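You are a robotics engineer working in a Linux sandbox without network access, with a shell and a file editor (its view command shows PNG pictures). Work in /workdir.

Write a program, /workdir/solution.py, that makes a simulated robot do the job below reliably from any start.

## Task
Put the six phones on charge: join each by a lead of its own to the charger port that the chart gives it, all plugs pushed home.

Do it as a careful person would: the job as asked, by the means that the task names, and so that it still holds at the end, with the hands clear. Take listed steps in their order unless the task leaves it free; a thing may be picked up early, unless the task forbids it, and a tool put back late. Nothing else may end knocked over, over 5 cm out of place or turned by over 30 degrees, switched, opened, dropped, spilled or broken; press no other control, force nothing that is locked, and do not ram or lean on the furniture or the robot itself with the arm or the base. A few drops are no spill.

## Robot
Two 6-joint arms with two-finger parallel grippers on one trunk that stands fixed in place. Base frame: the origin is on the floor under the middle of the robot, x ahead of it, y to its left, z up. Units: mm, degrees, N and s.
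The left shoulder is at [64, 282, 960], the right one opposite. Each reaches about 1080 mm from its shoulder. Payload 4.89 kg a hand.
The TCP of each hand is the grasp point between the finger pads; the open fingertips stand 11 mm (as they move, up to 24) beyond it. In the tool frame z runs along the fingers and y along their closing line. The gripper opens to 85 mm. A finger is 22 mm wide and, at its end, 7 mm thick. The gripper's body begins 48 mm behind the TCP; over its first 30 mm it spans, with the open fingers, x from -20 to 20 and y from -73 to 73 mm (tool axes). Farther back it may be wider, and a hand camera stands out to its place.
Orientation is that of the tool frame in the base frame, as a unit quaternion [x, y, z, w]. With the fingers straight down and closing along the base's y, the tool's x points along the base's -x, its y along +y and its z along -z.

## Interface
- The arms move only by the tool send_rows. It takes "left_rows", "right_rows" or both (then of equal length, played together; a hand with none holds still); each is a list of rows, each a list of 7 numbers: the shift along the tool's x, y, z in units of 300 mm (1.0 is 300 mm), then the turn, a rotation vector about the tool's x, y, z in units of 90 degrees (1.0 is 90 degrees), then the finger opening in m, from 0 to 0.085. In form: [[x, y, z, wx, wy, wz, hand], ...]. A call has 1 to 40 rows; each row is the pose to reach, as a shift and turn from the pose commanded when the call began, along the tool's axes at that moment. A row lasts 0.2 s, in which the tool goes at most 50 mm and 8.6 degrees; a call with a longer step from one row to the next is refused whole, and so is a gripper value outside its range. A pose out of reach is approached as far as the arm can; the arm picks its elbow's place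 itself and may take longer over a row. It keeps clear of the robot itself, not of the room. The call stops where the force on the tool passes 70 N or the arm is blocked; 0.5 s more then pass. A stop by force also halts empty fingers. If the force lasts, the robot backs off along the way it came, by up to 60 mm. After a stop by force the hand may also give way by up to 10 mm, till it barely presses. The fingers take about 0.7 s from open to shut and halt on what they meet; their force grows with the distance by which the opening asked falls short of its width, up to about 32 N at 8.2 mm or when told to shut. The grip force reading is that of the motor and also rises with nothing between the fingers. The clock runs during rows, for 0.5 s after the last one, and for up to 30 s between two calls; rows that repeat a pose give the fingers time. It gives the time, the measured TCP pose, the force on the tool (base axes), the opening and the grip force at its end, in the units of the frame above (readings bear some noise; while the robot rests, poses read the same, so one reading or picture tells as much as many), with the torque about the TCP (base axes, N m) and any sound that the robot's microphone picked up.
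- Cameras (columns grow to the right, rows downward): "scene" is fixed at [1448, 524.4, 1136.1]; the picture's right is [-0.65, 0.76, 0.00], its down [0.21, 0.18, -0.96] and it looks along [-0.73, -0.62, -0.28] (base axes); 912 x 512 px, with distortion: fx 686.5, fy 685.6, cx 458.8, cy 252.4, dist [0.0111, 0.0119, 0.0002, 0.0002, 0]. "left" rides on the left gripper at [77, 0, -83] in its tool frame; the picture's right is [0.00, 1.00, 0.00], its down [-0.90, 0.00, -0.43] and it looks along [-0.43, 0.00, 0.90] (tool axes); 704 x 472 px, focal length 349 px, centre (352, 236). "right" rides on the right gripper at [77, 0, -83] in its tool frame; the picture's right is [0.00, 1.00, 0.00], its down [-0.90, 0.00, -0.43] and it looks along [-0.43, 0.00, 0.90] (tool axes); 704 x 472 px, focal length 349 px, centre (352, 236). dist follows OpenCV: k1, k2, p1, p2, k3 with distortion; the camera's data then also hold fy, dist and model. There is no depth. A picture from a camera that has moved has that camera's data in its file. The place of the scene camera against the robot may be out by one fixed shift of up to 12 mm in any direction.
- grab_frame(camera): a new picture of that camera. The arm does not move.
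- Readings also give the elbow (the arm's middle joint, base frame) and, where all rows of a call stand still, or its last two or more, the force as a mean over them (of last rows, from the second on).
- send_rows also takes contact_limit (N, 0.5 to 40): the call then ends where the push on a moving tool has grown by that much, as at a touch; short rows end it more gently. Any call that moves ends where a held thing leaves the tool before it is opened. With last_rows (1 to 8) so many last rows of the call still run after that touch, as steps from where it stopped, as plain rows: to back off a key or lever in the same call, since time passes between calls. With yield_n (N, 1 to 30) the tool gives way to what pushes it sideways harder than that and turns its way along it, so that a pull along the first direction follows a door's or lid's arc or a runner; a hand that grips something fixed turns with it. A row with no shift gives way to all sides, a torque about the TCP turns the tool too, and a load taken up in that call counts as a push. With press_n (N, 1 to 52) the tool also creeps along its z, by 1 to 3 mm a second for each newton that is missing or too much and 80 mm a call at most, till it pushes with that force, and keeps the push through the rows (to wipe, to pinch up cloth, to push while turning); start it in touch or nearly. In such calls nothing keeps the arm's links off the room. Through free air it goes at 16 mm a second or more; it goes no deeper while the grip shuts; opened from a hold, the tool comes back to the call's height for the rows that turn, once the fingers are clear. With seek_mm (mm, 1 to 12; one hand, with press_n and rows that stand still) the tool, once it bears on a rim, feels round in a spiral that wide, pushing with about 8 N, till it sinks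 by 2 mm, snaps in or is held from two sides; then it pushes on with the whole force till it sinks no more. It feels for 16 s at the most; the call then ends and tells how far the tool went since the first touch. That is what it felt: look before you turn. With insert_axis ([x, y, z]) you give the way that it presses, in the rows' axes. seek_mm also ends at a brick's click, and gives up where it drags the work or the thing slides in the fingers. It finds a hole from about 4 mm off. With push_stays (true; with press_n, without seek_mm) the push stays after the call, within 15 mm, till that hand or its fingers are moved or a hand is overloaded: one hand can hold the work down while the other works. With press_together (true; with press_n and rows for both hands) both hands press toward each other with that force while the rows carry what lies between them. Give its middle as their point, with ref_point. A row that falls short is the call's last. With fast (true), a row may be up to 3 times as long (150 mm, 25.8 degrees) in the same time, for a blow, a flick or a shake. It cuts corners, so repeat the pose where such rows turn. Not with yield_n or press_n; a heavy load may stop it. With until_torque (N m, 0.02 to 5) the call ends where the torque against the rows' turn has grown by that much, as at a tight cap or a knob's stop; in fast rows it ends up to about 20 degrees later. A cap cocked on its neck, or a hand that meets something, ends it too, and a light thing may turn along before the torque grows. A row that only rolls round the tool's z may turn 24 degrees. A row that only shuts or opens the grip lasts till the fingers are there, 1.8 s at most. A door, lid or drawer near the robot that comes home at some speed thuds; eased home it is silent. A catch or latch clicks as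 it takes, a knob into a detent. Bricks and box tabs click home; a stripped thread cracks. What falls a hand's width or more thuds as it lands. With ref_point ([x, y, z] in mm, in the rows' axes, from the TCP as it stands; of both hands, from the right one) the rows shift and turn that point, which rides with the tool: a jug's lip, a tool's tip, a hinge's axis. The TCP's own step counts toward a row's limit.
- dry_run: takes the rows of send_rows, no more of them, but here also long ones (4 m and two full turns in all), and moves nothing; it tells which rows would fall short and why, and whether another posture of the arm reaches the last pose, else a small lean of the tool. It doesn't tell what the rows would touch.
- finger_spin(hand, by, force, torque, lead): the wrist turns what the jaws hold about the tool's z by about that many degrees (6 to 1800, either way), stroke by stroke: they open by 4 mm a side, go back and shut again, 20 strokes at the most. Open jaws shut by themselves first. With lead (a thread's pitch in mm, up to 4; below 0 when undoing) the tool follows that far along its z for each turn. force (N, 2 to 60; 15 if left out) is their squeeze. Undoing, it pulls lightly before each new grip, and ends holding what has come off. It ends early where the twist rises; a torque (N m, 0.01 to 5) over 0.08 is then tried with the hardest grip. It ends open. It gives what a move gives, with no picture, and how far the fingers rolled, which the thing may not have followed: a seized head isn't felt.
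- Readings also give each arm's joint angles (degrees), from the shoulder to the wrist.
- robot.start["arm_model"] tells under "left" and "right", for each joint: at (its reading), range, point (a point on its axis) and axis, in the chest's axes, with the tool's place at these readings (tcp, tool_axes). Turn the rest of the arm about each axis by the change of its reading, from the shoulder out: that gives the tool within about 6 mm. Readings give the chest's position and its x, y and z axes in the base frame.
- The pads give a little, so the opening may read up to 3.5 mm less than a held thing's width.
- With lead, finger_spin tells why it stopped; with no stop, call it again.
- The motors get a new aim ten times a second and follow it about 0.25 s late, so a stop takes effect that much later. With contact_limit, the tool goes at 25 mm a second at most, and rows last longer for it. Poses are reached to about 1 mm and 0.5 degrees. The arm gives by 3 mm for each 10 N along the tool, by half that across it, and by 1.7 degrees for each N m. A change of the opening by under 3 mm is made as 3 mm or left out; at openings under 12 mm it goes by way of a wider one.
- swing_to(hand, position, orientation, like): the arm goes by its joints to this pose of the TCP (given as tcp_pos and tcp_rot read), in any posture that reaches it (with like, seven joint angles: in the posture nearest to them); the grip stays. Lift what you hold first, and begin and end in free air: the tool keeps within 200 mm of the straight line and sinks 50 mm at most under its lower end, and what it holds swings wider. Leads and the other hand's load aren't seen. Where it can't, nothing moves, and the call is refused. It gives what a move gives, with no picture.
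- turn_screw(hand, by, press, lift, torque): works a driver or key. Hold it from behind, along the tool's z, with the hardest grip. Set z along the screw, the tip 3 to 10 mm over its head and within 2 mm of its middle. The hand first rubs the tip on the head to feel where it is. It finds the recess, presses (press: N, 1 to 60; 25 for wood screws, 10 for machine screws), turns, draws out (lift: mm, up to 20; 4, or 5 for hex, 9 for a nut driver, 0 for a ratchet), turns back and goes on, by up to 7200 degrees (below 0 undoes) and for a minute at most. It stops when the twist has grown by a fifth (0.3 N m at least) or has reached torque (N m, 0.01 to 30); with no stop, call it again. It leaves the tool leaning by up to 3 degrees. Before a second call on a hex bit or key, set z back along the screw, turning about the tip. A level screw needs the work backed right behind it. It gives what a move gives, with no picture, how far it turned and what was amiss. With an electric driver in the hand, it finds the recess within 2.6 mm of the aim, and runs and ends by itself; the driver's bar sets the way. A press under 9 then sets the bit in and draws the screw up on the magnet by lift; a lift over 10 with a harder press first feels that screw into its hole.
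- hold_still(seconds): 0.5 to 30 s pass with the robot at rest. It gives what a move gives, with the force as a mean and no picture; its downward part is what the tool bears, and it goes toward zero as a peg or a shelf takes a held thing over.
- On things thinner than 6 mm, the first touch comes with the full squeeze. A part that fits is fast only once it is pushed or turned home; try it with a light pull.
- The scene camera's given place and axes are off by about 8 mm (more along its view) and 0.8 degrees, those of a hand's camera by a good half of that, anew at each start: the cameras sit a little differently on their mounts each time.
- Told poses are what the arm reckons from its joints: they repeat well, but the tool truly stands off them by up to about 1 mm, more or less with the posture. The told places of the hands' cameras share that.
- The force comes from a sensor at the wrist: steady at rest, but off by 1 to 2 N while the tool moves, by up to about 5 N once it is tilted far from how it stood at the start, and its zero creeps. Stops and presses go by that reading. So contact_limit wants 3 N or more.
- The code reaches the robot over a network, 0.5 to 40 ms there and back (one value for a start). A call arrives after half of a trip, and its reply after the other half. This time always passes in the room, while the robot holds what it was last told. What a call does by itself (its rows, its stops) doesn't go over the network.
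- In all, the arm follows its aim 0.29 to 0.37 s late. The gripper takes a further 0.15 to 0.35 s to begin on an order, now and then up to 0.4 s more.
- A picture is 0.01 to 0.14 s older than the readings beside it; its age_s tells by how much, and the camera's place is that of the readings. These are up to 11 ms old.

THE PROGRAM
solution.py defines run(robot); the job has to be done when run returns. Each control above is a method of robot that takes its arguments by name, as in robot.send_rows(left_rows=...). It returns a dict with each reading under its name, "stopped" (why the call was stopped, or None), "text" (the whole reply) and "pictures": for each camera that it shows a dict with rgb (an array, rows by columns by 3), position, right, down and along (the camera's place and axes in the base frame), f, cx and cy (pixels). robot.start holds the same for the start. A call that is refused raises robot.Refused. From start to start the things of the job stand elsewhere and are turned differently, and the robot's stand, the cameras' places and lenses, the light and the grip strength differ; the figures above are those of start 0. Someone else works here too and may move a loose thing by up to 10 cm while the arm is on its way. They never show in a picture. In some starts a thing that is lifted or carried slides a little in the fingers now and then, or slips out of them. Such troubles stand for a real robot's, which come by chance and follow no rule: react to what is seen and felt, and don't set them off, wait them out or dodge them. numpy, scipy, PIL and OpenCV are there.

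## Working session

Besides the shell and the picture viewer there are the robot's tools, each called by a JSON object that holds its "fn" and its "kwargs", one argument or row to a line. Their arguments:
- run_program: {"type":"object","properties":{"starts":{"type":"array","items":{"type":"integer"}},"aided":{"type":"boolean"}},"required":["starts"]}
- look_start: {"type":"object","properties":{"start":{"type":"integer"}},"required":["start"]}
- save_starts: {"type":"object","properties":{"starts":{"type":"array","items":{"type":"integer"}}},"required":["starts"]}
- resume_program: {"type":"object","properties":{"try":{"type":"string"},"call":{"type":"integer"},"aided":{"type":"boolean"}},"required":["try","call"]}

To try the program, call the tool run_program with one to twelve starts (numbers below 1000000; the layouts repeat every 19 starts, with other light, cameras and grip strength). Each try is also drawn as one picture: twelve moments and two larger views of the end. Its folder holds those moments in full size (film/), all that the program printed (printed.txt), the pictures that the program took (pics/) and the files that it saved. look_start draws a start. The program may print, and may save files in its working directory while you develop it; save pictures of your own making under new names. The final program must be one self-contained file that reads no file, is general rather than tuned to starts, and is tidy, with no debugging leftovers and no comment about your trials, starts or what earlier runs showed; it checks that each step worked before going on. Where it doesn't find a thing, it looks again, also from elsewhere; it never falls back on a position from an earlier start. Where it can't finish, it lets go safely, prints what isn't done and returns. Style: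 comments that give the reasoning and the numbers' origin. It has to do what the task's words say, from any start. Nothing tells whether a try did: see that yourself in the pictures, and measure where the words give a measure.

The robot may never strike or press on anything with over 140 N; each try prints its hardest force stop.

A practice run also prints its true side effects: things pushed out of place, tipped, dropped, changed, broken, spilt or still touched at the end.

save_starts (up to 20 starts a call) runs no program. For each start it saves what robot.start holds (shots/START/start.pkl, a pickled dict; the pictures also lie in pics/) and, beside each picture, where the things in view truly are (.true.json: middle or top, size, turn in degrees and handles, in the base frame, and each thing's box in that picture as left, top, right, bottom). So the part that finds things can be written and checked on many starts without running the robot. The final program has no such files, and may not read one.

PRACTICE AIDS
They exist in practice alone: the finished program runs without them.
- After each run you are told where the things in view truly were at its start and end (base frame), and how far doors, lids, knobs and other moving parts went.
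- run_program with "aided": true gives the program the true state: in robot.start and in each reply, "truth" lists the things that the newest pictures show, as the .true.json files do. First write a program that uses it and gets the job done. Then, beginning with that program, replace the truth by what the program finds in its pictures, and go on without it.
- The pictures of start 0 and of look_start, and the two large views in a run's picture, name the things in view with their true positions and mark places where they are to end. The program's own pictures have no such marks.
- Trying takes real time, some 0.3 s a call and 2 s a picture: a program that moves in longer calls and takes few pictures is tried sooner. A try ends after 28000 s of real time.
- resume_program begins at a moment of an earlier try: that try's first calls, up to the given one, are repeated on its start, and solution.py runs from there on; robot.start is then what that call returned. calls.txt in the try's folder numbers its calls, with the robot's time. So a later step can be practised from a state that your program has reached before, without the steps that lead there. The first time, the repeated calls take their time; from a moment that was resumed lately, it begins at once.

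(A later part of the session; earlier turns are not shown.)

View /workdir/runs/049_start3029/film.png

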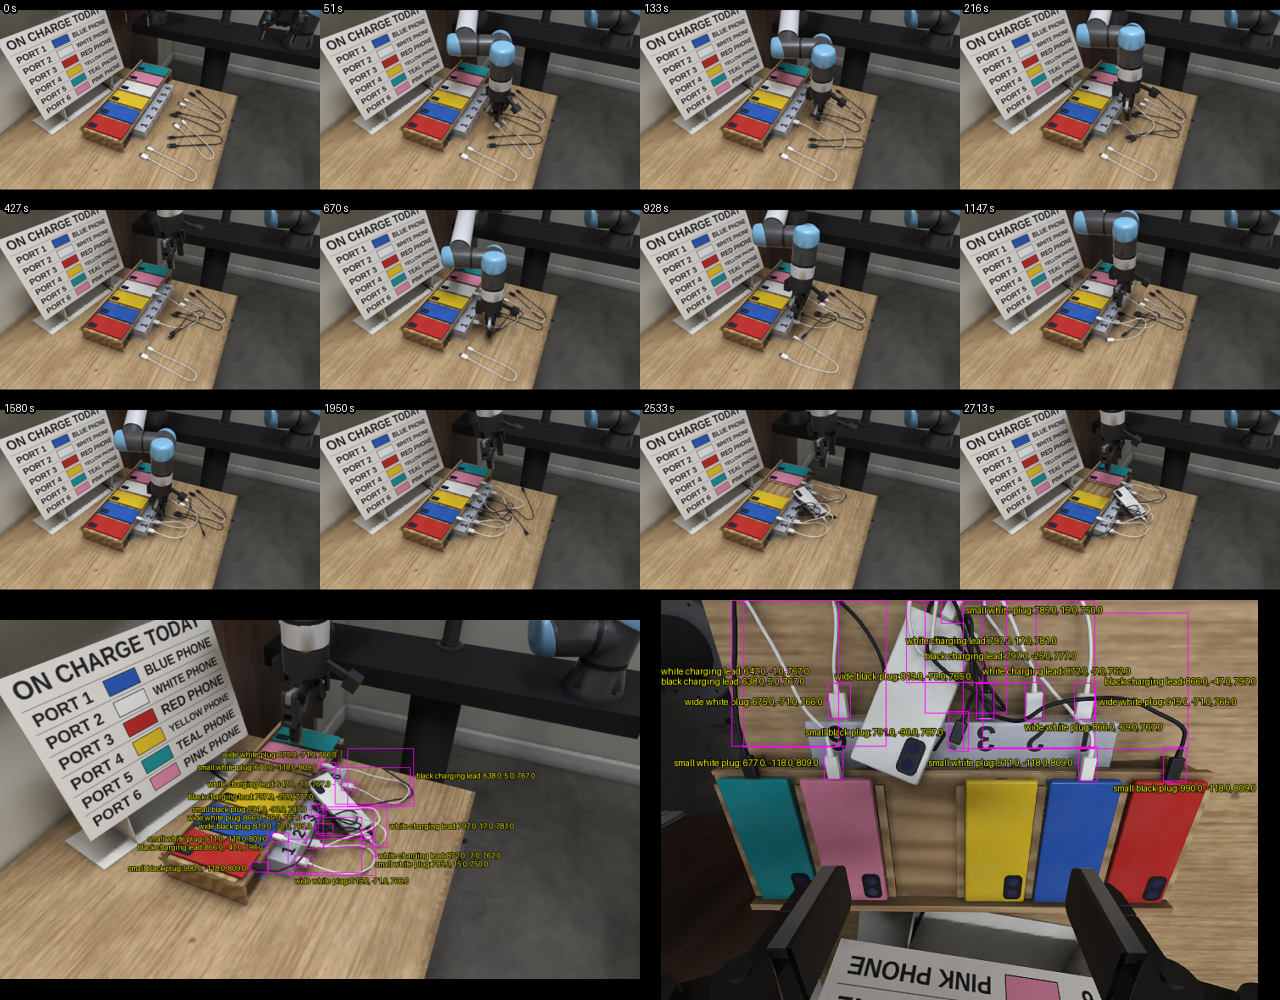

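```bash
cd /workdir; cat src/70_job.py
```

```text
# ------------------------------------------------------------------------------------ the job

class Job(Handler):
    """Chooses what to do next from fresh pictures, one plug at a time."""

    # Stands for a view of all the leads: from above, and from either side.  The other two also
    # see the table beside the charger's ends, which the fingers hide from the first.
    OVERVIEWS = np.array([(-10, 95, 290, 0, 10, 0), (-180, 35, 260, 0, 10, 20),
                          (80, 70, 250, 0, 10, 8)])
    # The order of the leads, counted from the robot.  The two farthest are out of reach and have
    # to be slid nearer, so the one before them goes first and makes room.
    SEQUENCE = (3, 4, 5, 2, 1, 0)
    # With the slides, the job takes some 20 steps; it is given up after many times as much.
    MOST_STEPS, MOST_TROUBLES = 150, 40

    def __init__(self, robot):
        super().__init__(robot)
        self.troubles = 0
        self.top = None  # the last overview
        self.subject = None  # the end that is being dealt with
        self.suspects = []  # seated ends of which one has come loose, the likeliest first

    def overview(self):
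        """Look at all the leads, and bring what is known of their ends up to date."""
        # After each trouble the stands shift, so that other things are hidden than before.
        stands = self.OVERVIEWS + [*((0, 0), (-25, -20), (20, -35))[self.troubles % 3], 0, 0, 0, 0]
        top = self.top = Tabletop(self.look_around(stands[:1])[0], self.station)
        # Plugs that are in their holes appear in the picture too, shifted by their height.
        seated = [top.as_seen(end.plug.at(back)) for end in self.seated() for back in (6, 18, 30)]
        sources = {plug: top for plug in top.plugs()
                   if all(np.linalg.norm(plug.middle - place) > 11 for place in seated)}
        # If not all the loose plugs are plain to see, the other stands look under the cables.
        if sum(plug.score > 0.62 for plug in sources) < len(self.holes) - len(self.seated()):
            others = [Tabletop(view, self.station) for view in self.look_around(stands[1:])]
            overlay = Overlay([top] + others)
            log('  single', list(sources))  #D
            # What only the first picture shows is in the air, and so more often a cable.
            for plug in sources:
                plug.score -= 0.08
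            sources.update({plug: overlay for plug in overlay.plugs()})
            log('  overlay', [plug for plug in sources if sources[plug] is overlay])  #D
        self.adopt(top, self.follow(distinct(sources), sources))
        log('overview', [end.plug if end.plug in sources else ('?', end.plug, end.hint and end.hint[0]) for end in self.loose()])  #D
        return top

    def follow(self, plugs, sources):
        """Match the known loose ends with the plugs now seen; return the plugs left over.

        Most plugs stay where they were, so the cost soon levels off with distance: one that was
        dragged far cannot take the place of one that lies still.  An end may also be hidden, but
        that grows less likely with each close look that does not find it.  A far move costs 1,
        and so does a wrong colour or a score as poor as that of mere cables.
        """
        loose = self.loose()
        costs = np.zeros((len(loose), len(plugs) + len(loose)))
        for row, end in enumerate(loose):
            costs[row] = 1.35 + 0.3 * min(len(end.searched), 2)
            for column, plug in enumerate(plugs):
                distance = np.linalg.norm(plug.middle - sources[plug].as_seen(end.plug.middle))
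                tried = sum(np.linalg.norm(plug.middle - place) < 15 for place in end.searched)
                costs[row, column] = (
                    1 - np.exp(-distance / 25) + distance / 900 + 0.8 * tried
                    + abs(wrapped(plug.heading - end.plug.heading)) / 900
                    + 3 * max(0.62 - plug.score, 0) + 0.9 * (plug.white != end.white)
                    + 0.3 * (plug.kind is not end.kind))
        columns = linear_sum_assignment(costs)[1]
        for end, column in zip(loose, columns):
            end.hint = None
            if column < len(plugs):
                source = sources[plugs[column]]
                plugs[column].white = end.white
                plug = source.plug_near(plugs[column], [end.kind])
                sources[plug] = source  #D
                if min(plug.score, plugs[column].score) > 0.56:
                    end.plug, end.eye = plug, source.eye
                else:
                    end.hint = plug, source.eye
        return [plug for column, plug in enumerate(plugs) if column not in columns]

    def adopt(self, top, plugs):
        """Make leads of those plugs that a cable is seen to join.

        Where two cables run together, it helps that a lead's ends mostly lie near each other.
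        """
        wide, small = ([plug for plug in plugs if plug.kind is kind and plug.score > 0.5]
                       for kind in (WIDE, SMALL))
        if len(self.ends) >= len(self.holes) or not wide or not small:
            return
        likely = np.array([[
            (link + np.exp(-np.linalg.norm(one.middle - other.middle) / 80)
             + 3 * min(one.score, other.score, 0.65)) * (one.white == other.white)
            for link, other in zip(top.links(one.cable_end, one.heading, one.white, small), small)]
            for one in wide])
        log('adopt', wide, small, likely * 10)  #D
        for row, column in sorted(zip(*linear_sum_assignment(likely, maximize=True)),
                                  key=lambda pair: -likely[pair]):
            # Two sure plugs count 1.95, so the rest has to come from the cable or their nearness.
            if likely[row, column] > 2.35 and len(self.ends) < len(self.holes):
                one, other = End(wide[row], top.eye), End(small[column], top.eye)
                one.twin, other.twin = other, one
                self.ends += [one, other]

    def before_port(self, port, places, aside=0.0, ahead=0.0):
        """Which of these places a plug in that port would put out of the fingers' reach, give or
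        take the margins.  That is its own width and length, and a finger's room around it."""
        offsets = places - port.place
        return ((abs(offsets @ self.station.across) < 21 + aside)
                & (offsets @ self.station.ahead < 50 + ahead))

    def in_the_way(self, plug, goals, other):
        """For which goals the plug, or the cable that it trails, would close in on the other."""
        spine = other.spine()[0][::3, :2]
        path = np.array([plug.at(back) + share * (1 - back / 130) * (goals - plug.middle)
                         for back in (5, 20, 45, 70) for share in (0, 0.25, 0.5, 0.75, 1)])[..., :2]
        apart = np.linalg.norm(path[..., None, :] - spine, axis=-1).min(-1).reshape(4, 5, -1)
        # The body needs room for a finger beside it, the cable only half as much.
        room = np.minimum(np.array([25, 25, 12, 12])[:, None], apart[:, 0] - 1)
        return (apart[:, 1:].min(1) < room).any(0) | (apart[:2, -1].min(0) < 23)

    def wrong_side(self, end, places):
        """By how much an end would lie crossed with its twin at each of these places.

        The cables keep the bend that they were laid out with, which has the wide plug on the right
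        as seen from the tips.  Against that bend, the cable tends to turn a loose plug on its edge.
        """
        right = (places - end.twin.plug.middle) @ direction(end.twin.plug.heading - 90)
        return np.maximum(-right if end.kind is WIDE else right, 0)

    def slide_costs(self, end, top, places, port, claims):
        """What it costs to bring an end to each of the places, in mm of way; 1000 rules one out."""
        station, plug = self.station, end.plug
        # What covers a hand's room around a place counts, except for the plug itself.
        clutter = top.clutter()
        cv2.line(clutter, *top.cells(plug.at(np.array([[-8], [55]]))).round().astype(int).tolist(),
                 0, int(22 / top.STEP))
        clutter = cv2.blur(clutter, (int(40 / top.STEP), int(36 / top.STEP)))
        distances = np.linalg.norm((places - plug.middle)[:, :2], axis=1)
        costs = distances + 200 * top.read(clutter, places[None])[0]
        # A plug that keeps springing back is slid farther each time.
        costs += 1000 * (distances < 15 + 10 * np.clip(end.shifts - 2, 0, 4))
        # Close to the charger, the cables from the phones hang in the hand's way.
        costs += np.maximum(55 - station.local(places)[:, 1], 0)
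        # Pushed back along its own cable, a plug tends to swing round or to spring back.
        costs += np.maximum((places - plug.middle) @ direction(plug.heading), 0)
        for hole in self.holes:
            if hole is port or hole.kind is WIDE and hole.end:
                costs += 1000 * self.before_port(hole, places, 9, 9)
            if hole.kind is WIDE and hole.end:
                # The way there must not cross a seated plug, and had better not cross its cable.
                here, there = ((station.local(where) - station.local(hole.place)).T
                               for where in (plug.middle, places))
                share = abs(here[0]) / (abs(here[0] - there[0]) + 1e-6)
                crossing = here[1] + share * (there[1] - here[1])
                costs += (here[0] * there[0] < 0) * np.where(crossing < 65, 1000, 40)
        if np.linalg.norm(plug.middle - end.twin.plug.middle) < 90:
            costs += 100 * (self.wrong_side(end, places) > 0)
        for other in self.loose():
            if other is not end:
                claimed = any(other is claimant for claimant, _ in claims)
                costs += (1000 if claimed else 90) * self.in_the_way(plug, places, other.plug)
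        return costs

    def better_place(self, end, top, pitches, port=None, claims=(), slack=0.0):
        """The plug as it would lie at the nearest place where it can be taken with ease.

        It keeps clear of `port`, and of the ways that other plugs claim for themselves.  With
        `slack` it may still lie so far out of reach.
        """
        station, plug = self.station, end.plug
        places = grid(station.at(0, 0, end.kind.height / 2), station.across, station.ahead,
                      np.arange(-215, 230, 5), np.arange(36, 190, 5)).reshape(-1, 3)
        # Some reach is kept in hand, and more for a plug that has sprung back or lagged before.
        outward = (6 + 5 * min(end.shifts, 4) - slack) * station.across
        # On the way it is turned toward the charger, by 50 degrees at most.
        off_square = wrapped(plug.heading - station.heading)
        turn = np.clip(np.clip(off_square, -30, 15) - off_square, -50, 50)
        for index in np.argsort(self.slide_costs(end, top, places, port, claims)):
            laid = plug.moved(places[index] - plug.middle, turn)
            farther = laid.moved(outward)
            if (self.overreach(farther) < 70 and self.plan_grasp(farther, pitches, [], EASY)
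                    and (slack or self.plan_grasp(laid, pitches, self.seated(), EASY))
                    and not any(self.in_the_way(claimant.plug, goal[None], laid)[0]
                                for claimant, goal in claims)):
                return laid
        raise Trouble('there is no room for the %s plug' % end.kind.name)

    def shift(self, end, top, close, pitches, port=None, claims=(), slack=0.0):
        """Slide a plug toward a better place, or else first a plug that lies in its way there.

        `close` holds the pictures of `look_at`, if they have just been taken.
        """
        goal = self.better_place(end, top, pitches, port, claims, slack)
        log('shift', end.plug, 'to', goal)  #D
        claims = [*claims, (end, goal.middle)]
        blockers = [other for other in self.loose() if all(other is not one for one, _ in claims)
                    and other.shifts < 5 and other.failures < 3
                    and self.in_the_way(end.plug, goal.middle[None], other.plug)[0]]
        if blockers and len(claims) < 4:
            other = min(blockers, key=lambda one: np.linalg.norm(one.plug.middle - end.plug.middle))
            return self.shift(other, top, None, [0], port, claims)
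        self.subject = end
        end.shifts, end.fumbles = end.shifts + 1, 0
        close = close or self.look_at(end)
        shift = (goal.middle - end.plug.middle) * [1, 1, 0]
        turn = wrapped(goal.heading - end.plug.heading)
        # Over a longer stroke the fingertip would creep off the plug.
        share = 1 / max(1, np.linalg.norm(shift) / 80, abs(turn) / 50)
        self.slide(end, share * shift, share * turn, close)

    def easy_holes(self, hole):
        """The like holes that an upright hand reaches, the nearest to this one's partner first."""
        return sorted((other for other in self.holes
                       if other.kind is hole.kind and self.pitches_for(other)),
                      key=lambda other: np.linalg.norm(other.place - hole.partner.place))

    def stand_in(self, end, hole):
        """The hole that an end goes into first, on its way to this one; None if it finds no room.

        An upright hand has to reach it.  And the cable from a port must not come to lie along its
        lead's small plug, so in that case the wide plug waits in the next port.
        """
        spares = [other for other in self.easy_holes(hole) if not other.end]
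        if hole not in spares:
            return spares[0] if spares else None
        twin = end.twin.plug.middle
        if end.kind is SMALL or end.twin.hole or not self.before_port(hole, twin, 9, np.inf):
            return hole
        side = np.sign(self.across(end.plug.middle) - self.across(twin))
        return next((other for other in spares
                     if np.linalg.norm(other.place - hole.place) < 1.5 * PORT_PITCH
                     and side * (self.across(other.place) - self.across(twin)) > 30), hole)

    def choose(self):
        """The end to deal with next and its hole; of a fresh lead, the wide end.

        A lead that is begun is finished at once, before other cables come to lie on its free end.
        The free leads go to the free pairs of holes in the order in which they lie, so that the
        fewest cross.
        """
        ports = sorted((hole for hole in self.holes if hole.kind is WIDE),
                       key=lambda port: self.across(port.place + port.partner.place))

        def turn(hole):
            """A phone beyond easy reach needs another one as its stand-in, so it cannot be late."""
            port = hole if hole.kind is WIDE else hole.partner
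            usual = self.SEQUENCE.index(ports.index(port))
            return usual if self.pitches_for(port.partner) else min(usual, 2.4)

        moves = [(turn(end.twin.goal) / 10 - 1, end, end.twin.goal.partner)
                 for end in self.loose() if end.twin.hole]
        # A plug stays in its stand-in until the far leads are done, as its loop would hinder them.
        moves += [(2.5, end, end.goal) for end in self.seated() if end.hole is not end.goal]
        goals = [end.goal for end in self.seated()]
        free = [port for port in ports if port not in goals and port.partner not in goals]
        leads = [end for end in self.loose() if end.kind is WIDE and not end.twin.hole]
        if free and leads:
            gaps = [[self.across((end.plug.middle + end.twin.plug.middle) / 2)
                     - (ports.index(port) - 2.5) * PHONE_PITCH for port in free] for end in leads]
            moves += [(turn(free[column]), leads[row], free[column])
                      for row, column in zip(*linear_sum_assignment(np.square(gaps)))]
        moves = [move for move in moves if not move[2].end]
        if not moves:
            raise Trouble('no free lead is to be seen')
        # An end that keeps failing lets the others go first, which may free it.
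        return min(moves, key=lambda move: move[0] + 0.4 * max(move[1].failures - 6, 0) ** 2)[1:]

    def small_goes_first(self, wide, port):
        """Whether a fresh lead is better begun at its small end.

        The end that waits is drawn up to 30 mm toward the charger, and must not get under a plug
        there.  And of a far lead, the nearer end clears the way for the other.
        """
        def cornered(end, ports):
            return any(self.before_port(hole, end.plug.middle, 10, 30) for hole in ports)

        small = wide.twin
        filled = [end.hole for end in self.seated() if end.kind is WIDE]
        if port.partner.end or abs(wide.failures - small.failures) > 2:
            return wide.failures > small.failures and not port.partner.end
        if self.overreach(wide.plug) > max(self.overreach(small.plug), 0):
            return True
        return (cornered(small, filled + [self.stand_in(wide, port) or port])
                and not cornered(wide, filled))

    def check_seat(self):
        """Put the likeliest suspect in afresh.  If it was loose, the others are cleared."""
        end = self.subject = self.suspects[0]
        hole = end.hole
        # One that cannot be had is left to the last inspection.
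        if end.failures > 5:
            return self.suspects.remove(end)
        if not (hole and self.draw_out(end)):
            self.suspects.clear()
        del self.suspects[:1]
        if hole:
            self.insert(hole)

    def judge_seated(self):
        """Look at the seated plugs from close by, and note which of them are not home.

        A plug that is fast has 2 degrees of play sideways and 4 up and down; one that was levered
        out of its seat, which makes no sound, stands 6 degrees askew or more.  The bounds lie
        between these, with more room for the tilt, which shows poorly from above.  A plug can also
        creep straight out by 1 to 3 mm.  Those that are home measure up to 0.4 mm more than the
        median of their kind at the charger, and 0.8 mm at the phones.
        """
        heading, outs = self.station.heading, {}
        views = self.look_around([(across, -25, 150, 0, 0, 0) for across in range(-230, 200, 70)])
        for end in self.seated():
            ideal = Plug(end.kind, end.hole.place, heading, end.white, 1.0)
            views.sort(key=lambda view: abs(self.across(view.pos) - self.across(ideal.front)))
            plug = as_seated(ideal, views[:3])
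            outs[end] = stands_out(ideal, views[:3], self.station)
            skew = np.hypot(wrapped(plug.heading - heading) / 3.6, plug.tilt / 11)
            # The flanks of a black plug in deep shade still score 0.4; under half that, it is gone.
            end.skew = skew if plug.score > 0.2 else 1.5
            log('inspect', end.hole.name, plug, '%.2f' % end.skew, [(t['yaw'], t['tilt']) for t in self.truths(end.hole.place + 7 * self.station.ahead)])  #D
            turned = plug.heading if skew > 1 and plug.score > 0.2 else heading
            end.plug = Plug(end.kind, end.plug.front, turned, end.white, 1.0)
        for end in outs:
            usual = np.median([outs[other] for other in outs if other.kind is end.kind])
            log('stands out', end.hole.name, '%.2f' % (outs[end] - usual))  #D
            # If it looks the same after two firm pushes, it is the picture that misleads.
            end.short = outs[end] - usual > (0.55 if end.kind is WIDE else 0.95) and end.pushes < 2

    def inspect(self):
        """Suspect the plug that stands most askew, or else push home those that stand out; tell
        whether there was nothing of the kind to do."""
        self.judge_seated()
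        askew = [end for end in self.seated() if end.skew > 1 and end.doubts < 2]
        if askew:
            self.suspects = [max(askew, key=lambda end: end.skew)]
            self.suspects[0].doubts += 1
            return False
        short = [end for end in self.seated() if end.short and end.failures < 4]
        for end in short:
            self.subject = end
            self.push_home(end)
        return not short

    def resting_place(self, end, top):
        """How a plug that is in the fingers had best be laid on the table: in the open if its twin
        is out of the way and its cable allows, or else near where it was."""
        spot = self.open_spot(end, top) if end.twin.hole else None
        if spot is None or self.wrong_side(end, spot) > 30:
            return self.better_place(end, top, [0])
        return end.plug.moved(spot - end.plug.middle, self.station.heading - end.plug.heading)

    def evict(self, end, top):
        """Take a plug out of its hole for the time being, and lay it on the table."""
        log('evict', end.hole.name)  #D
        self.draw_out(end)
        self.put_down(self.resting_place(end, top))

    def open_spot(self, end, top, slack=0.0):
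        """The barest spot of the table where this end can be taken, and not far from its twin.

        With `slack` it may lie so far out of reach, at the cost of being slid in from there.
        """
        station = self.station
        places = grid(station.at(0, 0, end.kind.height / 2), station.across, station.ahead,
                      np.arange(-180, 190, 10), np.arange(90, 210, 10)).reshape(-1, 3)
        clutter = cv2.blur(top.clutter(), (int(70 / top.STEP),) * 2)
        # The twin goes back into its hole, and from 250 mm on it would drag this end along.
        apart = np.linalg.norm(places - end.twin.hole.place, axis=1)
        beyond = np.linalg.norm((places - self.hand.shoulder)[:, :2], axis=1) + 20 - UPRIGHT_REACH
        costs = (1500 * top.read(clutter, places[None])[0] + 40 * self.dice.random(len(places))
                 + 0.5 * apart + 6 * np.maximum(apart - 250, 0) + 2 * self.wrong_side(end, places)
                 + (beyond > 0) * (40 + beyond) + 1000 * (beyond > slack))
        return places[costs.argmin()]

    def set_free(self, end, top):
        """Make a plug that is lost or stuck fit to be taken; return False if there is no need.

        It is drawn into the open by its lead's other end.  If that cannot be had either, a plug
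        that covers it is taken out for the time being.
        """
        if end.twin.hole and (len(end.searched) >= 3 or end.setbacks >= 4 or end.shifts >= 7):
            spot, hole = self.open_spot(end, top, slack=90), end.twin.hole
            self.draw_out(end.twin)
            end.setbacks, end.shifts, end.fumbles, end.searched = 0, 0, 0, []
            self.hang_out(spot)
            self.insert(hole)
            return True
        for other in self.seated():
            if (end.setbacks >= 4 and other.kind is WIDE
                    and self.before_port(other.hole, end.plug.middle)):
                end.setbacks, end.searched = 0, []
                self.evict(other, top)
                return True
        return False

    def step(self):
        """Do the next thing toward filling a hole."""
        if self.hand.pops and not self.suspects:
            # A plug has come loose.  If none looks so, it is most often one that was pulled by its
            # own cable, or else by one that the hand caught.
            self.judge_seated()
            place = self.hand.pops.pop(0)
            self.suspects = sorted(self.seated(), key=lambda end: (
                end.skew <= 1 and not end.short, end.twin is not self.subject,
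                np.linalg.norm(end.plug.middle - place)))
        if self.suspects:
            return self.check_seat()
        self.subject = None
        for socket in self.holes:
            if socket.doubtful and not socket.end:
                self.measure_again(socket)
        top = self.overview()
        end, hole = self.choose()
        self.subject = end
        if end.hole:
            self.draw_out(end)
            return self.insert(end.goal)
        if not end.twin.hole:
            # A leaning hand needs room, so a far plug is slid in before its own lead stands there.
            if self.overreach(end.plug) > 65 and end.shifts < 4 and end.failures < 3:
                return self.shift(end, top, None, [0], slack=30)
            if self.small_goes_first(end, hole):
                end, hole = end.twin, hole.partner
        self.subject = end
        log('=====', end.plug, 'for', hole.name)  #D
        if not self.set_free(end, top):
            self.bring(end, hole, top)

    def bring(self, end, hole, top):
        """Put a loose end into its hole or a stand-in, or else do what has to come before that."""
        target = self.stand_in(end, hole)
        if not target:
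            return self.evict(self.easy_holes(hole)[0].end, top)
        pitches = self.pitches_for(target)
        # A loose plug right before the port would end up under the one that goes in there.
        for other in self.loose():
            if (hole.kind is WIDE and other is not end and other.shifts < 3 and other.failures < 3
                    and self.before_port(target, other.plug.middle)):
                return self.shift(other, top, None, [0], target)
        close = self.look_at(end)
        plan = functools.partial(self.plan_grasp, end.plug, pitches,
                                 [other for other in self.ends if other is not end])
        # An odd grasp is only risked once several slides have not helped.
        grasp = plan(PLAIN) or plan(PLAIN, shove=True) or end.shifts >= 4 and plan(np.inf)
        if end.fumbles >= 2 or not grasp:
            return self.shift(end, top, close, pitches)
        aside, back, risk = self.way_in(end, grasp.over, grasp.axes, close, grasp)
        if end.shifts < 2 and (risk > 1.3 or self.hemmed(end.plug, close)):
            log('  hemmed')  #D
            return self.shift(end, top, close, pitches)
        end.fumbles += 1
        self.take(end, grasp, aside, back)
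        end.goal = hole
        self.insert(target)

    def recover(self):
        """After a trouble: put away a plug that is still held, and lift the hand."""
        hand, hold = self.hand, self.hold
        end = hold and hold.end
        if end and not end.hole:
            below = np.append(self.held_front()[:2], self.station.table + end.kind.height / 2)
            if hold.source and hold.source is not end.goal:
                # It is safest back in its stand-in.  Once off its diagonal, it rolls till square.
                self.rise()
                hand.travel(leg(dwell=8))
                if abs(hand.gap - end.kind.width) <= 0.5:
                    hold.roll = 0
                with contextlib.suppress(*FAILURES):
                    self.check_hold()
                    return self.insert(hold.source)
            if hand.gap > 5:
                for place in (lambda: self.resting_place(end, self.top), lambda: end.plug):
                    with contextlib.suppress(*FAILURES):
                        return self.put_down(place())
            # It has slipped out, and lies somewhere below.
            end.plug = end.plug.moved(below - end.plug.front)
        self.let_go()

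    def undone(self):
        """The ports that are not yet joined to their phones."""
        return [hole for hole in self.holes
                if hole.kind is WIDE and not (hole.end and hole.end.twin.hole is hole.partner)]

    def work(self):
        """Go on until all is done and has been checked, or troubles will not cease."""
        self.survey()
        log('pitches', [(hole.name, self.pitches_for(hole)) for hole in self.holes])  #D
        for _ in range(self.MOST_STEPS):
            try:
                if self.undone() or self.suspects or self.hand.pops:
                    self.step()
                elif self.inspect():
                    return
            except FAILURES as failure:
                log('TROUBLE', failure if isinstance(failure, Trouble) else traceback.format_exc())  #D
                self.troubles += 1
                if self.subject:
                    self.subject.failures += 1
                    self.subject.setbacks += 1
                self.recover()
                if self.troubles > self.MOST_TROUBLES:
                    raise
        raise Trouble('the leads do not come right')

    def withdraw(self):
        """Put away whatever is held, and take the hand well clear of the work."""
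        if self.station:
            self.recover()
            self.hand.move(leg(self.station.at(0, -25, 250), hand_frame(self.station.heading), 85))

    def shortcomings(self):
        """What is not done, in words."""
        if not self.holes:
            return ['no phone is put on charge']
        return ([f'{port.name} is not joined to {port.partner.name}' for port in self.undone()]
                + [f'the plug in {end.hole.name} may not be pushed home' for end in self.seated()
                   if end.skew > 1 or end.short or end in self.suspects])


def run(robot):
    """Do the job, take the hand away in any case, and tell how it has ended."""
    job = Job(robot)
    for stage in (job.work, job.withdraw):
        try:
            stage()
        except Exception as failure:  # whatever it is, the hand still has to let go and leave
            print('Stopped:', failure)
    missing = job.shortcomings()
    print('Not done: ' + '; '.join(missing) if missing else 'All six phones are on charge.')
```

```bash
cd /workdir; cat src/60_skills.py
```

```text
# --------------------------------------------------------------------------- handling a plug

CARRY_HEIGHT = 92.0  # of the fingertips: over the phones and the cables that hang from them
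UPRIGHT_REACH = 927.0  # from the shoulder, of an upright hand at the table, by the arm model
GIVE = 0.42  # mm that arm and pads give for each N along a plug
PLAIN = 900  # the oddness of a grasp turned by 30 degrees; beyond it, sliding first is safer
EASY = 350  # the oddness that a plug is to be left with after a slide
LANDINGS = range(-44, 36, 4)  # how far behind a grasp the open fingers may come down
FOLLOWS = 0.92  # the share of a fingertip's way that a plug pressed under it goes along
# Where a hole is felt for, across and up, in steps of 1.6 mm: its funnel takes a plug from 1.1 mm
# off, so these leave no gap.  The second is well beside it, and shows how deep a miss goes.
POKES = ((0, 0), (-3, 0), (1, 0), (-1, 0), (0, 1), (0, -1), (1, 1), (-1, 1), (1, -1), (-1, -1))

# The gripper as boxes: half width, half depth less half the opening, and the span along the tool.
HULL = np.array([(11, 6, 5, 24.8), (11, 9, -13, 5), (14, 30, -48, -13), (20, 55, -78, -48),
                 (40, 35, -150, -78), (55, 45, -300, -150)])
FINGER_FRONT = np.array([-FINGER_WIDTH / 2, 0, FINGER_LENGTH])  # between the tips' front corners


class End:
    """One end of a lead, followed from picture to picture and into its hole."""

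    def __init__(self, plug, eye):
        self.plug, self.eye = plug, eye  # as last seen, and from where
        self.kind, self.white = plug.kind, plug.white
        self.twin = None
        self.hole = self.goal = None  # the hole that it sits in, and the one that it is meant for
        self.hint = None  # a doubtful sighting, with its eye, that the next close look is to try
        self.searched = []  # where it was sought in vain since it was last in the fingers
        self.shifts = 0  # how often it has been slid
        self.fumbles = 0  # grasps that failed where it is now
        self.setbacks = 0  # failures since it was last in the fingers or set free
        self.failures = 0  # those since it last went into a hole
        self.skew = 0.0  # how askew it looked in its hole; over 1 is too much
        self.short = False  # whether it looked not deep enough
        self.doubts = self.pushes = 0  # how often it was put in afresh, or pushed again, for that


class Hold:
    """An end in the fingers.  `front` is the middle of its body's front face in the tool's axes;
    the plug is level when the hand has this pitch and roll, unless the hold is only `rough`."""

    def __init__(self, end, front, pitch, roll=0.0, rough=False):
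        self.end, self.kind = end, end.kind
        self.front, self.pitch, self.roll, self.rough = front, pitch, roll, rough
        self.source = end.hole  # the hole that it was taken from, if any
        self.deep = bool(roll)  # whether the fingertips stand out well beyond the plug


class Grasp:
    """A way to take a plug by its flanks: with this turn, pitch and roll against the plug."""

    def __init__(self, plug, turn, pitch, roll, table, pitches):
        self.pitch, self.roll = pitch, roll
        self.turn = turn  #D
        kind, skew, heading = plug.kind, np.radians(abs(turn)), plug.heading + turn
        # Only a plug that lay flat, taken nearly square with a pitch that suits its hole, can go
        # straight there.  Any other is levelled first, and has to stand out of the fingers for it.
        flat = not plug.tilt and plug.middle[2] <= table + 5
        self.rough = not (flat and pitch in pitches and roll <= 2)
        depth = kind.height / 2 - (1.2 if self.rough else 0.4)
        # 4 mm of room on either side of the plug, whose body and tip are 30 mm long.
        self.opening = kind.width * np.cos(skew) + 30 * np.sin(skew) + 8
        self.axes = hand_frame(heading, pitch + plug.tilt, roll)
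        # The fingers stay 3 mm short of the plug's front, and more where they will lean over it.
        lead = 3 + 18 * np.tan(np.radians(np.clip(pitch, 0, 15))) - kind.length / 2
        depth -= FINGER_WIDTH * np.sin(np.radians(max(-pitch, 0)))
        corner = plug.middle + hand_frame(heading, plug.tilt) @ [lead, 0, depth]
        lowest = min((self.axes @ [x * FINGER_WIDTH, y * (self.opening / 2 + FINGER_THICK), 0])[2]
                     for x in (0, 1) for y in (-1, 1))
        # Rolled, the lower finger is set right on the table, as it rises while the grip shuts.
        corner[2] = max(corner[2], table + 0.4 - 0.12 * roll - lowest)
        self.pos = corner - self.axes @ FINGER_FRONT
        self.over = self.pos + (kind.height + 1.5) * UP  # here the shut fingers just clear the plug
        # When rolled, the upper finger must still meet 3.4 mm of the flank, whose edges are round.
        raised = ((self.opening - 8 + kind.width) / 2 + FINGER_THICK) * np.sin(np.radians(roll))
        self.bites = raised < kind.height - 3.4


def plug_axis(pitch):
    """The way from a held plug's tip to its cable, in the tool's axes."""
    return hand_frame(0, pitch).T @ direction(0)


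def touches(pos, axes, opening, end):
    """Whether the gripper at this pose would touch that end.

    A sideways push of only 3 N levers a plug out of its seat, so one in a hole is given twice the
    1.5 mm of room that errors of sight ask for.
    """
    points, girths = end.plug.spine()
    x, y, z = ((points - pos) @ axes).T[..., None]
    width, depth, back, front = HULL.T
    room = 3.0 if end.hole else 1.5
    girths = girths[:, None] + room
    return ((abs(x) < width + 1 + room) & (abs(y) < depth + opening / 2 + girths)
            & (z > back) & (z < front + girths)).any()


def overlap(plug, other):
    """Whether two plugs overlap as seen from above."""
    (points, girths), (other_points, other_girths) = plug.spine(), other.spine()
    apart = np.linalg.norm(points[:, None, :2] - other_points[:, :2], axis=2)
    return (apart < girths[:, None] + other_girths).any()


class Handler(Surveyor):
    """The things that the hand can do with one plug."""

    def __init__(self, robot):
        super().__init__(robot)
        self.ends = []
        self.hold = None
        self.bias = 0.0  # by how much the holes were felt to lie across from their seen places
        self.dice = np.random.default_rng(0)

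    def whim(self, end):
        """A random cost that grows with an end's failures, so that no try repeats the last one."""
        return min(end.failures, 4) * self.dice.random()

    def across(self, point):
        """How far along the charger a point lies."""
        return self.station.local(point)[0]

    def overreach(self, plug):
        """By how much a plug lies beyond the reach of an upright hand."""
        return np.linalg.norm((plug.middle - self.hand.shoulder)[:2]) - UPRIGHT_REACH

    def reaches(self, pos, axes):
        """Whether the arm gets to this pose.  Leaning far, it would bring the housing of its
        wrist, which stands out by 70 mm, down on the phones."""
        forearm = self.hand.forearm(pos, axes)
        return (forearm is not None and self.chart.clears(*forearm)
                and not self.station.holds(forearm[1], 70))

    def fits(self, pos, axes, opening, ends=()):
        """Whether the arm reaches this pose, clear of the chart, the furniture and these ends."""
        if not self.reaches(pos, axes):
            return False
        hull = pos + np.array([[x * width, y * (depth + opening / 2), z]
                               for width, depth, back, front in HULL for x in (-1, 1)
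                               for y in (-1, 0, 1) for z in np.linspace(back, front, 4)]) @ axes.T
        return not (self.station.holds(hull, 0.5).any()
                    or any(touches(pos, axes, opening, end) for end in ends))

    def seated(self):
        return [end for end in self.ends if end.hole]

    def loose(self):
        return [end for end in self.ends if not end.hole]

    def rise(self, **options):
        """Lift the hand to the carrying height, back along its fingers as far as they lean away
        from the robot; tell whether it got there."""
        hand, across = self.hand, self.station.across
        lift = self.station.table + CARRY_HEIGHT + FINGER_LENGTH - hand.pos[2]
        lean = max(hand.axes[:, 2] @ across, 0) / max(-hand.axes[2, 2], 0.6)
        legs = (leg(hand.pos + min(lift, 10) * UP, step=5),
                leg(hand.pos + lift * (UP - lean * across), step=30))
        return lift <= 0 or hand.travel(*legs, **options)

    def above(self, pos, axes):
        """The leg to the carrying height over a pose."""
        over = np.append(pos[:2], self.station.table + CARRY_HEIGHT + FINGER_LENGTH)
        return leg(over, self.hand.leaned(over, axes), step=35, dwell=1)

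    def look_at(self, end):
        """Measure a loose plug from 200 mm, from above and from 125 mm to its side, with the open
        fingers over all cables.  Return both pictures."""
        station, (rough, eye) = self.station, end.hint or (end.plug, end.eye)
        # The hand turns along with a plug that is over 30 degrees off square, to keep it in view.
        off_square = wrapped(2 * (rough.heading - station.heading)) / 2
        heading = station.heading + np.clip(off_square - np.clip(off_square, -30, 30), -30, 60)
        tops = []
        for aside in (125, 0):
            # It leans as far as the reach asks for, and then stands back to keep its height.
            aim = rough.middle + aside * direction(heading + 90)
            for roll in range(0, 50, 4):
                axes = hand_frame(heading, 0, roll)
                pos = aim - (112 + 1.5 * roll) * axes[:, 2]
                if self.hand.forearm(pos, axes):
                    break
            tops.append(Tabletop(self.look_from(pos, heading, 0, roll), station))
        plug, best = locate(rough, eye, tops[1], tops[0]), tops[1]
        log('close', plug)  #D
        # A poor fit may come from cables in the air above it, which the overlay leaves out.
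        if plug.score < 0.62:
            overlay = Overlay(tops)
            sink = rough.middle[2] - station.table - end.kind.height / 2
            lying = overlay.plug_near(rough.moved(-sink * UP), [end.kind])
            log('  lying', lying)  #D
            if lying.score > plug.score + 0.04:
                plug, best = lying, overlay
        for t in self.truth:  #D
            if 'plug' in t['name'] and np.linalg.norm(t['centre'] - plug.middle) < 15: log('   truth', t['name'], t['centre'] - plug.at((plug.kind.length - plug.kind.tip_length) / 2), (t['yaw'] - 90) % 360, 'tilt', 90 - t['tilt'])  #D
        end.hint = None
        other = best.plug_near(plug, [WIDE if plug.kind is SMALL else SMALL])
        log('  other %.2f' % other.score) if other.score > plug.score - 0.1 else 0  #D
        if plug.score < max(0.48, other.score - 0.07):
            end.searched.append(rough.middle)
            raise Trouble('the %s plug is not where it was seen' % end.kind.name)
        plug.measured = best is tops[1] and plug.score > 0.6
        end.plug, end.eye = plug, tops[1].eye
        return tops

    def plan_grasp(self, plug, pitches, others, limit, shove=False):
        """The plainest grasp that the arm can make among these other ends, or None.

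        `pitches` are those that suit its hole, and `limit` is the greatest oddness allowed.  The
        pads square a plug that lies up to 20 degrees off their line.  Pitched backward, they only
        catch its rear corners.  Rolled far, or rolled and turned, the upper one may ride up on the
        plug and tip it over.  With `shove` the fingers may push a loose plug out of their way.
        """
        def oddness(choice):
            turn, pitch, roll = choice
            return (np.square(choice) @ [1, 0.5, 4] + 3 * abs(turn) * roll + 100 * (roll > 6)
                    + 200 * (pitch not in pitches) + PLAIN * (pitch < -5 or roll > 8))

        if any(other.hole and overlap(plug, other.plug) for other in others):
            return None
        choices = itertools.product(range(-20, 21, 5), range(-20, 31, 5), range(0, 13, 2))
        for choice in sorted(choices, key=oddness):
            if oddness(choice) > limit:
                break
            grasp = Grasp(plug, *choice, self.station.table, pitches)
            if grasp.bites and any(self.lands(grasp, back * direction(plug.heading), others)
                                   for back in (LANDINGS if shove else [0])):
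                return grasp
        return None

    def lands(self, grasp, offset, others):
        """Whether the open fingers can come down so far from a grasp, clear of the other ends,
        and slide from there to the grasp without meeting one that sits in a hole."""
        seated = [other for other in others if other.hole]
        return (self.fits(grasp.pos + offset, grasp.axes, grasp.opening, others)
                and all(self.fits(grasp.pos + share * offset, grasp.axes, grasp.opening, seated)
                        for share in ((0, 0.5) if offset.any() else ())))

    def way_in(self, end, over, axes, tops, grasp=None):
        """Where the fingers had best come down: by how much beside a plug, and how much behind it,
        and about how many cables they will meet even so.

        From the side, the shut fingers push away a cable that hangs along and above the plug.  From
        behind or before it, the open fingers of a `grasp` push away one that lies across it.  But
        they must not land on a cable, nor sweep a low one over the plug, which would take it along.
        A place is taken to be filled if all the pictures show the same colour there.
        """
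        station, plug = self.station, end.plug
        sideways, backward = direction(plug.heading - 90), direction(plug.heading)
        across, along = np.meshgrid(np.arange(-40, 41), np.arange(-58, 49))
        heights = np.arange(-plug.kind.height, 80, 2)
        tips = over + axes @ [0, 0, FINGER_LENGTH]
        places = np.array([grid(tips + height * UP, sideways, backward, across[0], along[:, 0])
                           for height in heights])
        filled = np.min([top.read(top.without(other.plug for other in self.loose()),
                                  top.as_seen(np.concatenate(places))) for top in tops], 0)
        filled = filled.max(2).reshape(places.shape[:3])
        # Cables sink toward the table on their way from the phones, so the rest is likely a mirage.
        beside, ahead, height = np.moveaxis(station.local(places), -1, 0)
        filled *= np.where(height < np.maximum(SOCKET_HEIGHT - 0.4 * ahead, 18), 1, 0.3)
        high, low = filled[heights > -2].max(0), filled[heights < 10].max(0)
        level = filled[abs(heights - 4) < 6].max(0)
        # Close to the phones their cables do not show against the charger; yet caught on its edge
        # there, a cable would lever its plug out.  Each runs somewhere in a band 16 mm wide.
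< truncated lines 267-476 >
..., pitch) @ [-14 - 0.3 * pitch, 0, 21]
            if all(self.reaches(seat + ahead * station.ahead, hand_frame(station.heading, pitch, 1))
                   for ahead in (0, hole.kind.tip_length + 5)):
                good.append(pitch)
        return good

    def press(self, force, way, stretch):
        """Push that way with this force during the leg; return whether a plug snapped in."""
        hand, snaps = self.hand, self.hand.snaps
        hand.travel(stretch, press_n=force, insert_axis=[float(x) for x in hand.aim_axes.T @ way])
        # The commanded pose now lies deeper than the hand, by what the arm gives.
        hand.aim = hand.pos - GIVE * (hand.force @ way) * way
        return hand.snaps > snaps

    def level(self, hole):
        """Press the held plug on the charger's top, with the hand pitched as this hole needs it.

        The plug turns between the pads until it lies flat, and the hand's height then tells how
        deep it sits in them.
        """
        hand, station, hold, kind = self.hand, self.station, self.hold, self.hold.kind
        cables = [self.across(end.hole.place) for end in self.seated() if end.kind is SMALL]
        choices = itertools.product(self.pitches_for(hole), range(-135, 136, 5))

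        def room(across):
            """How far this spot is from the cables that cross the charger, which may bend aside."""
            return min((abs(across - cable) for cable in cables), default=np.inf)

        def detour(choice):
            """Best is a small turn of the plug, near its hole and well clear of cables."""
            pitch, across = choice
            return (8 * abs(pitch - hold.pitch / 2) + abs(across - self.across(hole.place))
                    + 4 * max(38 - room(across), 0))

        for pitch, across in sorted(choices, key=detour):
            axes = hand_frame(station.heading, pitch)
            # It turns about the middle of what the pads cover of it.
            pivot = kind.length / 2 + 5 * (hold.pitch < 0)
            front = hold.front + pivot * (plug_axis(hold.pitch) - plug_axis(pitch))
            # At the charger's front edge, the tip stays 8 mm clear of the shelf.
            flat = station.at(across, -kind.length - 2, CHARGER_TOP + kind.height / 2)
            pos = flat - axes @ front
            if room(across) > 27 and self.reaches(pos + 25 * UP, axes) and self.reaches(pos, axes):
                break
        else:
            return
        # Until it has turned, one end of the plug hangs lower.
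        hover = pos + (16 + 0.4 * abs(pitch - hold.pitch)) * UP
        hand.move(self.above(pos, axes), leg(hover, axes, step=20, dwell=1))
        self.peek('before level')  #D
        # Against the full grip, 10 N turn it only half way; 30 N leave it within a degree.
        self.press(30, -UP, leg(dwell=12))
        deeper = flat[2] - (hand.pos + hand.axes @ front)[2]
        log('level', across, hold.pitch, pitch, '%.1f' % deeper)  #D
        hold.front, hold.pitch, hold.rough = front + hand.axes.T @ (deeper * UP), pitch, False
        hand.travel(leg(pos + 8 * UP, step=5), self.above(pos, axes))
        self.check_hold()

    def depth_in(self, hole):
        """How far the held plug's tip has got beyond the hole's rim."""
        return self.hold.kind.tip_length - (self.held_front() - hole.place) @ self.station.ahead

    def rock(self, hole):
        """Push a plug that has found the opening, and rock it; return whether it snapped in.

        The snap takes some 16 N, and a plug that is more than 3 degrees askew jams half way.  One
        from the table mostly has its nose too low, one from a socket too high.
        """
        hand, station, front = self.hand, self.station, self.hold.front
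        pos, axes, nose = hand.pos, hand.axes, 1 if self.hold.deep else -1
        for pitch, roll in ((0, 0), (4, 0), (0, 4), (0, -4), (8, 0), (-4, 0), (-8, 0), (0, 0)):
            turn = Rotation.from_rotvec(nose * pitch * axes[:, 1] + roll * station.ahead,
                                        degrees=True)
            to, to_axes = hole.place + turn.apply(pos - hole.place), turn.as_matrix() @ axes
            if self.reaches(to, to_axes):
                # The push is kept up while the hand turns about the hole.
                slack = hand.aim + hand.aim_axes @ front - (to + to_axes @ front)
                to = to + (slack @ station.ahead) * station.ahead
                snapped = self.press(22, -station.ahead, leg(to, to_axes, step=1.5, dwell=4))
                log('  rock', pitch, roll, 'depth %.1f' % self.depth_in(hole), snapped)  #D
                if snapped:
                    return True
        return False

    def grip_farther_back(self, hole):
        """If the fingers have got deeper than a plug goes, they have slid along it and bear on the
        hole's rim.  Then they take it 6 mm farther back, while its tip is held by the hole."""
        hand = self.hand
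        if self.depth_in(hole) < self.hold.kind.tip_length + 1.5:
            return False
        log('  farther back')  #D
        hand.travel(leg(hand.pos, step=4, dwell=1))
        hand.grip(hand.gap + 4)
        hand.travel(leg(hand.pos + 6 * self.station.ahead, step=3, dwell=1))
        hand.grip(0)
        self.check_hold()
        return True

    def sidesteps(self, hole, end):
        """How far across from a hole the hand may come down with or for this end, the best first.

        Coming straight down, it cannot drive a cable before it.  But it passes beside one that
        hangs from a phone above, and then nudges it away: on the outside of that cable's bend, or
        if it is the end's own cable, on the inside, as it would get a twist otherwise.
        """
        for other in self.seated():
            apart = self.across(other.hole.place) - self.across(hole.place)
            if abs(apart) < 24 and other.hole.place[2] > hole.place[2] + 10:
                outside = self.across(other.hole.place) - self.across(other.twin.plug.middle)
                side = np.copysign(28, -outside if other is end.twin else outside)
                return [apart + side, apart - side, 0]
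        return [0, 20, -20]

    def try_hole(self, hole, attempt):
        """Feel for the hole with the held plug and push it home; return whether it snapped in."""
        hand, station, hold = self.hand, self.station, self.hold
        axes = hand_frame(station.heading, hold.pitch, hold.roll)
        seat = hole.place - axes @ hold.front
        before = seat + self.bias * station.across + (hold.kind.tip_length + 4) * station.ahead
        entries = [before + offset * station.across + 3 * station.ahead
                   for offset in self.sidesteps(hole, hold.end)]
        entry = sorted(entries, key=lambda place: not self.fits(
            place, axes, hole.kind.width + 4, self.seated()))[attempt]
        log('insert', hole.name, seat, self.bias, entry - before)  #D
        hand.move(self.above(entry, axes), leg(entry + 20 * UP, hand.leaned(entry, axes), step=20))
        clear = hand.travel(leg(entry, step=5, dwell=1), leg(before, axes, step=5, dwell=1),
                            contact_limit=6)
        self.check_hold()
        self.peek()  #D

        def drawn_back():
            out = hand.pos + max((before - hand.pos) @ station.ahead, 0) * station.ahead
            return leg(out, step=6, dwell=1)

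        def poke(offset):
            """After a miss, push lightly: the rim could shift the plug in the fingers."""
            if depths:
                hand.travel(drawn_back())
                self.check_hold()
                aside = 1.6 * (offset[0] * station.across + offset[1] * UP)
                hand.move(leg(before + aside, axes, dwell=1))
            snapped = self.press(13 if depths else 22, -station.ahead, leg(dwell=9))
            depths[offset] = self.depth_in(hole)
            log('  try', *offset, 'depth %.1f' % depths[offset], snapped)  #D
            return snapped

        depths, snapped = {}, False
        for offset in POKES if clear else ():
            snapped, deepest = poke(offset), max(depths, key=depths.get)
            # A poke that goes 1.2 mm deeper than another has found the opening, and jammed in it.
            if not snapped and depths[deepest] > min(depths.values()) + 1.2:
                snapped = ((deepest != offset and poke(deepest)) or self.rock(hole)
                           or self.grip_farther_back(hole) and self.rock(hole))
                break
            # One that ends 5 mm short has met something else.
            if snapped or depths[offset] < -5:
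                break
        if snapped:
            self.bias += 0.5 * np.clip((hand.pos - seat) @ station.across - self.bias, -2, 2)
            hand.travel(leg(hand.pos, step=4, dwell=1))
            log('SEATED', hole.name, offset, 'off', hand.pos - seat, 'F', hand.force)  #D
        else:
            self.peek('failed')  #D
            hand.travel(drawn_back(), leg(entry, axes, step=8))
            self.rise()
            if min(depths.values(), default=0) > 4:
                raise Trouble('the %s plug has slid back between the fingers' % hold.kind.name)
        return snapped

    def insert(self, hole):
        """Put the held plug into the hole, push it home and let it go."""
        hold = self.hold
        for attempt in range(3):
            if (attempt or hold.rough) and not hold.deep:
                self.level(hole)
            if self.try_hole(hole, attempt):
                front = hole.place + self.bias * self.station.across
                hole.end, hold.end.hole, hold.end.failures = hold.end, hole, 0
                hold.end.plug = Plug(hold.kind, front, self.station.heading, hold.end.white, 1.0)
                return self.let_go()
        hole.doubtful = hole.kind is SMALL
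        raise Trouble('the plug does not go into %s' % hole.name)

    def unseat(self, end):
        """Note that an end has left its hole.  Its cable would lay it before the charger."""
        front = self.station.at(self.across(end.hole.place), 55, end.kind.height / 2)
        end.plug = end.plug.moved(front - end.plug.front)
        end.hole.end = end.hole = None
        end.fumbles = 0

    def grip_seated(self, end, out=0.0):
        """Close the fingers on a plug that sits in a hole, and may stand so far `out` of it.

        A plug picked off the table lies square to the fingers, so the hand must be upright to put
        it in, and upright it does not reach the farthest holes.  A plug meant for one of those is
        taken with the hand leaning outward.  At 28 degrees the pads bear on two opposite edges of
        the body, straight across its diagonal, and so do not twist it.
        """
        hand, station, kind = self.hand, self.station, end.kind
        # An askew plug bears on the rim with a corner, and stands out by 0.3 mm for each degree.
        out += 0.3 * abs(wrapped(end.plug.heading - station.heading))
        plug = end.plug.moved(out * end.plug.axis)
        # After a grasp that failed, the fingers keep farther from the rim.
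        aim = plug.moved(min(end.fumbles, 3) * plug.axis)
        end.fumbles += 1
        pitches = self.pitches_for(end.hole) if self.pitches_for(end.goal) else []
        if pitches:
            pitch, roll = pitches[0], 0
            grasp = Grasp(aim, 0, pitch, roll, station.table, pitches)
            pos = grasp.pos
            asides = [offset * station.across for offset in self.sidesteps(end.hole, end)]
            asides = [aside for aside in asides
                      if self.reaches(grasp.over + aside + 35 * UP, grasp.axes) or not aside.any()]
            # A grasp that fails is followed by one from another side.
            aside = asides[(end.fumbles - 1) % len(asides)]
            self.come_over(end, grasp.over + UP, grasp.axes, aside)
            hand.grip(grasp.opening)
        else:
            pitch, roll = 0, 28
            axes = hand_frame(station.heading, pitch, roll)
            # 8.5 mm behind the body's front, the lower finger clears the shelf.
            pos = aim.front - axes @ [-19.5, 0, 14]
            hand.move(leg(pos - 40 * axes[:, 2], axes, kind.width + 12, dwell=3))
        if not hand.travel(leg(pos, step=4, dwell=2), contact_limit=5):
            raise Trouble('the way to the plug in %s is barred' % end.hole.name)
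        hand.grip(0)
        if hand.gap < kind.height - 2:
            self.unseat(end)
            raise Trouble('a %s plug has left its hole' % kind.name)
        if abs(hand.gap - kind.width) > 3.5:
            raise Trouble('the plug in %s is not square between the fingers' % end.hole.name)
        self.hold = Hold(end, hand.axes.T @ (plug.front - hand.pos) * [1, 0, 1], pitch, roll)

    def push_home(self, end):
        """Give a plug that has crept out of its seat the same push that first put it there."""
        hand = self.hand
        self.grip_seated(end, 2)
        before = hand.pos  #D
        self.press(22, -self.station.ahead, leg(dwell=9))
        log('PUSHED', end.hole.name, hand.pos - before, hand.force)  #D
        hand.travel(leg(hand.pos, step=4, dwell=1))
        self.check_hold()
        end.fumbles, end.pushes = 0, end.pushes + 1
        self.let_go()

    def draw_out(self, end):
        """Take a plug out of its hole; return whether it sat fast, as a pop tells."""
        hand, pops = self.hand, len(self.hand.pops)
        self.grip_seated(end)
        self.unseat(end)
        hand.move(leg(hand.pos + 22 * self.station.ahead, step=3, dwell=1))
        self.hold.rough = len(hand.pops) == pops
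        del hand.pops[pops:pops + 1]
        self.check_hold()
        self.rise(contact_limit=6)
        return not self.hold.rough

    def hang_out(self, spot):
        """Lift the held plug until its whole lead hangs free, and lower the other end on this spot.

        That draws the other plug out of any tangle and undoes any twist, so that it comes to lie
        flat and on top.  It hangs 400 mm under the hand, and lands 55 mm ahead of it and 10 aside.
        """
        hand, station, hold = self.hand, self.station, self.hold
        axes = hand_frame(station.heading, hold.pitch, hold.roll)
        high = spot - 10 * station.across - 55 * station.ahead + 450 * UP
        lift = leg(high, hand.leaned(high, axes), step=10, dwell=6)
        # The force reading wanders while the hand moves, so one stop may be a false one.
        free = any(hand.travel(lift, contact_limit=4) for _ in range(2))
        log('hang', spot, hand.pos, free)  #D
        self.check_hold()
        twin = hold.end.twin
        if free:
            # The bend of its cable swings it round, away from the side that it is on in the lead.
            turn = station.heading + (70 if twin.kind is WIDE else -50) - twin.plug.heading
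            twin.plug = twin.plug.moved(spot - twin.plug.middle, turn)
        low, low_axes = self.above(hand.pos, axes)[:2]
        hand.move(leg(low, low_axes, step=14, dwell=2))
```

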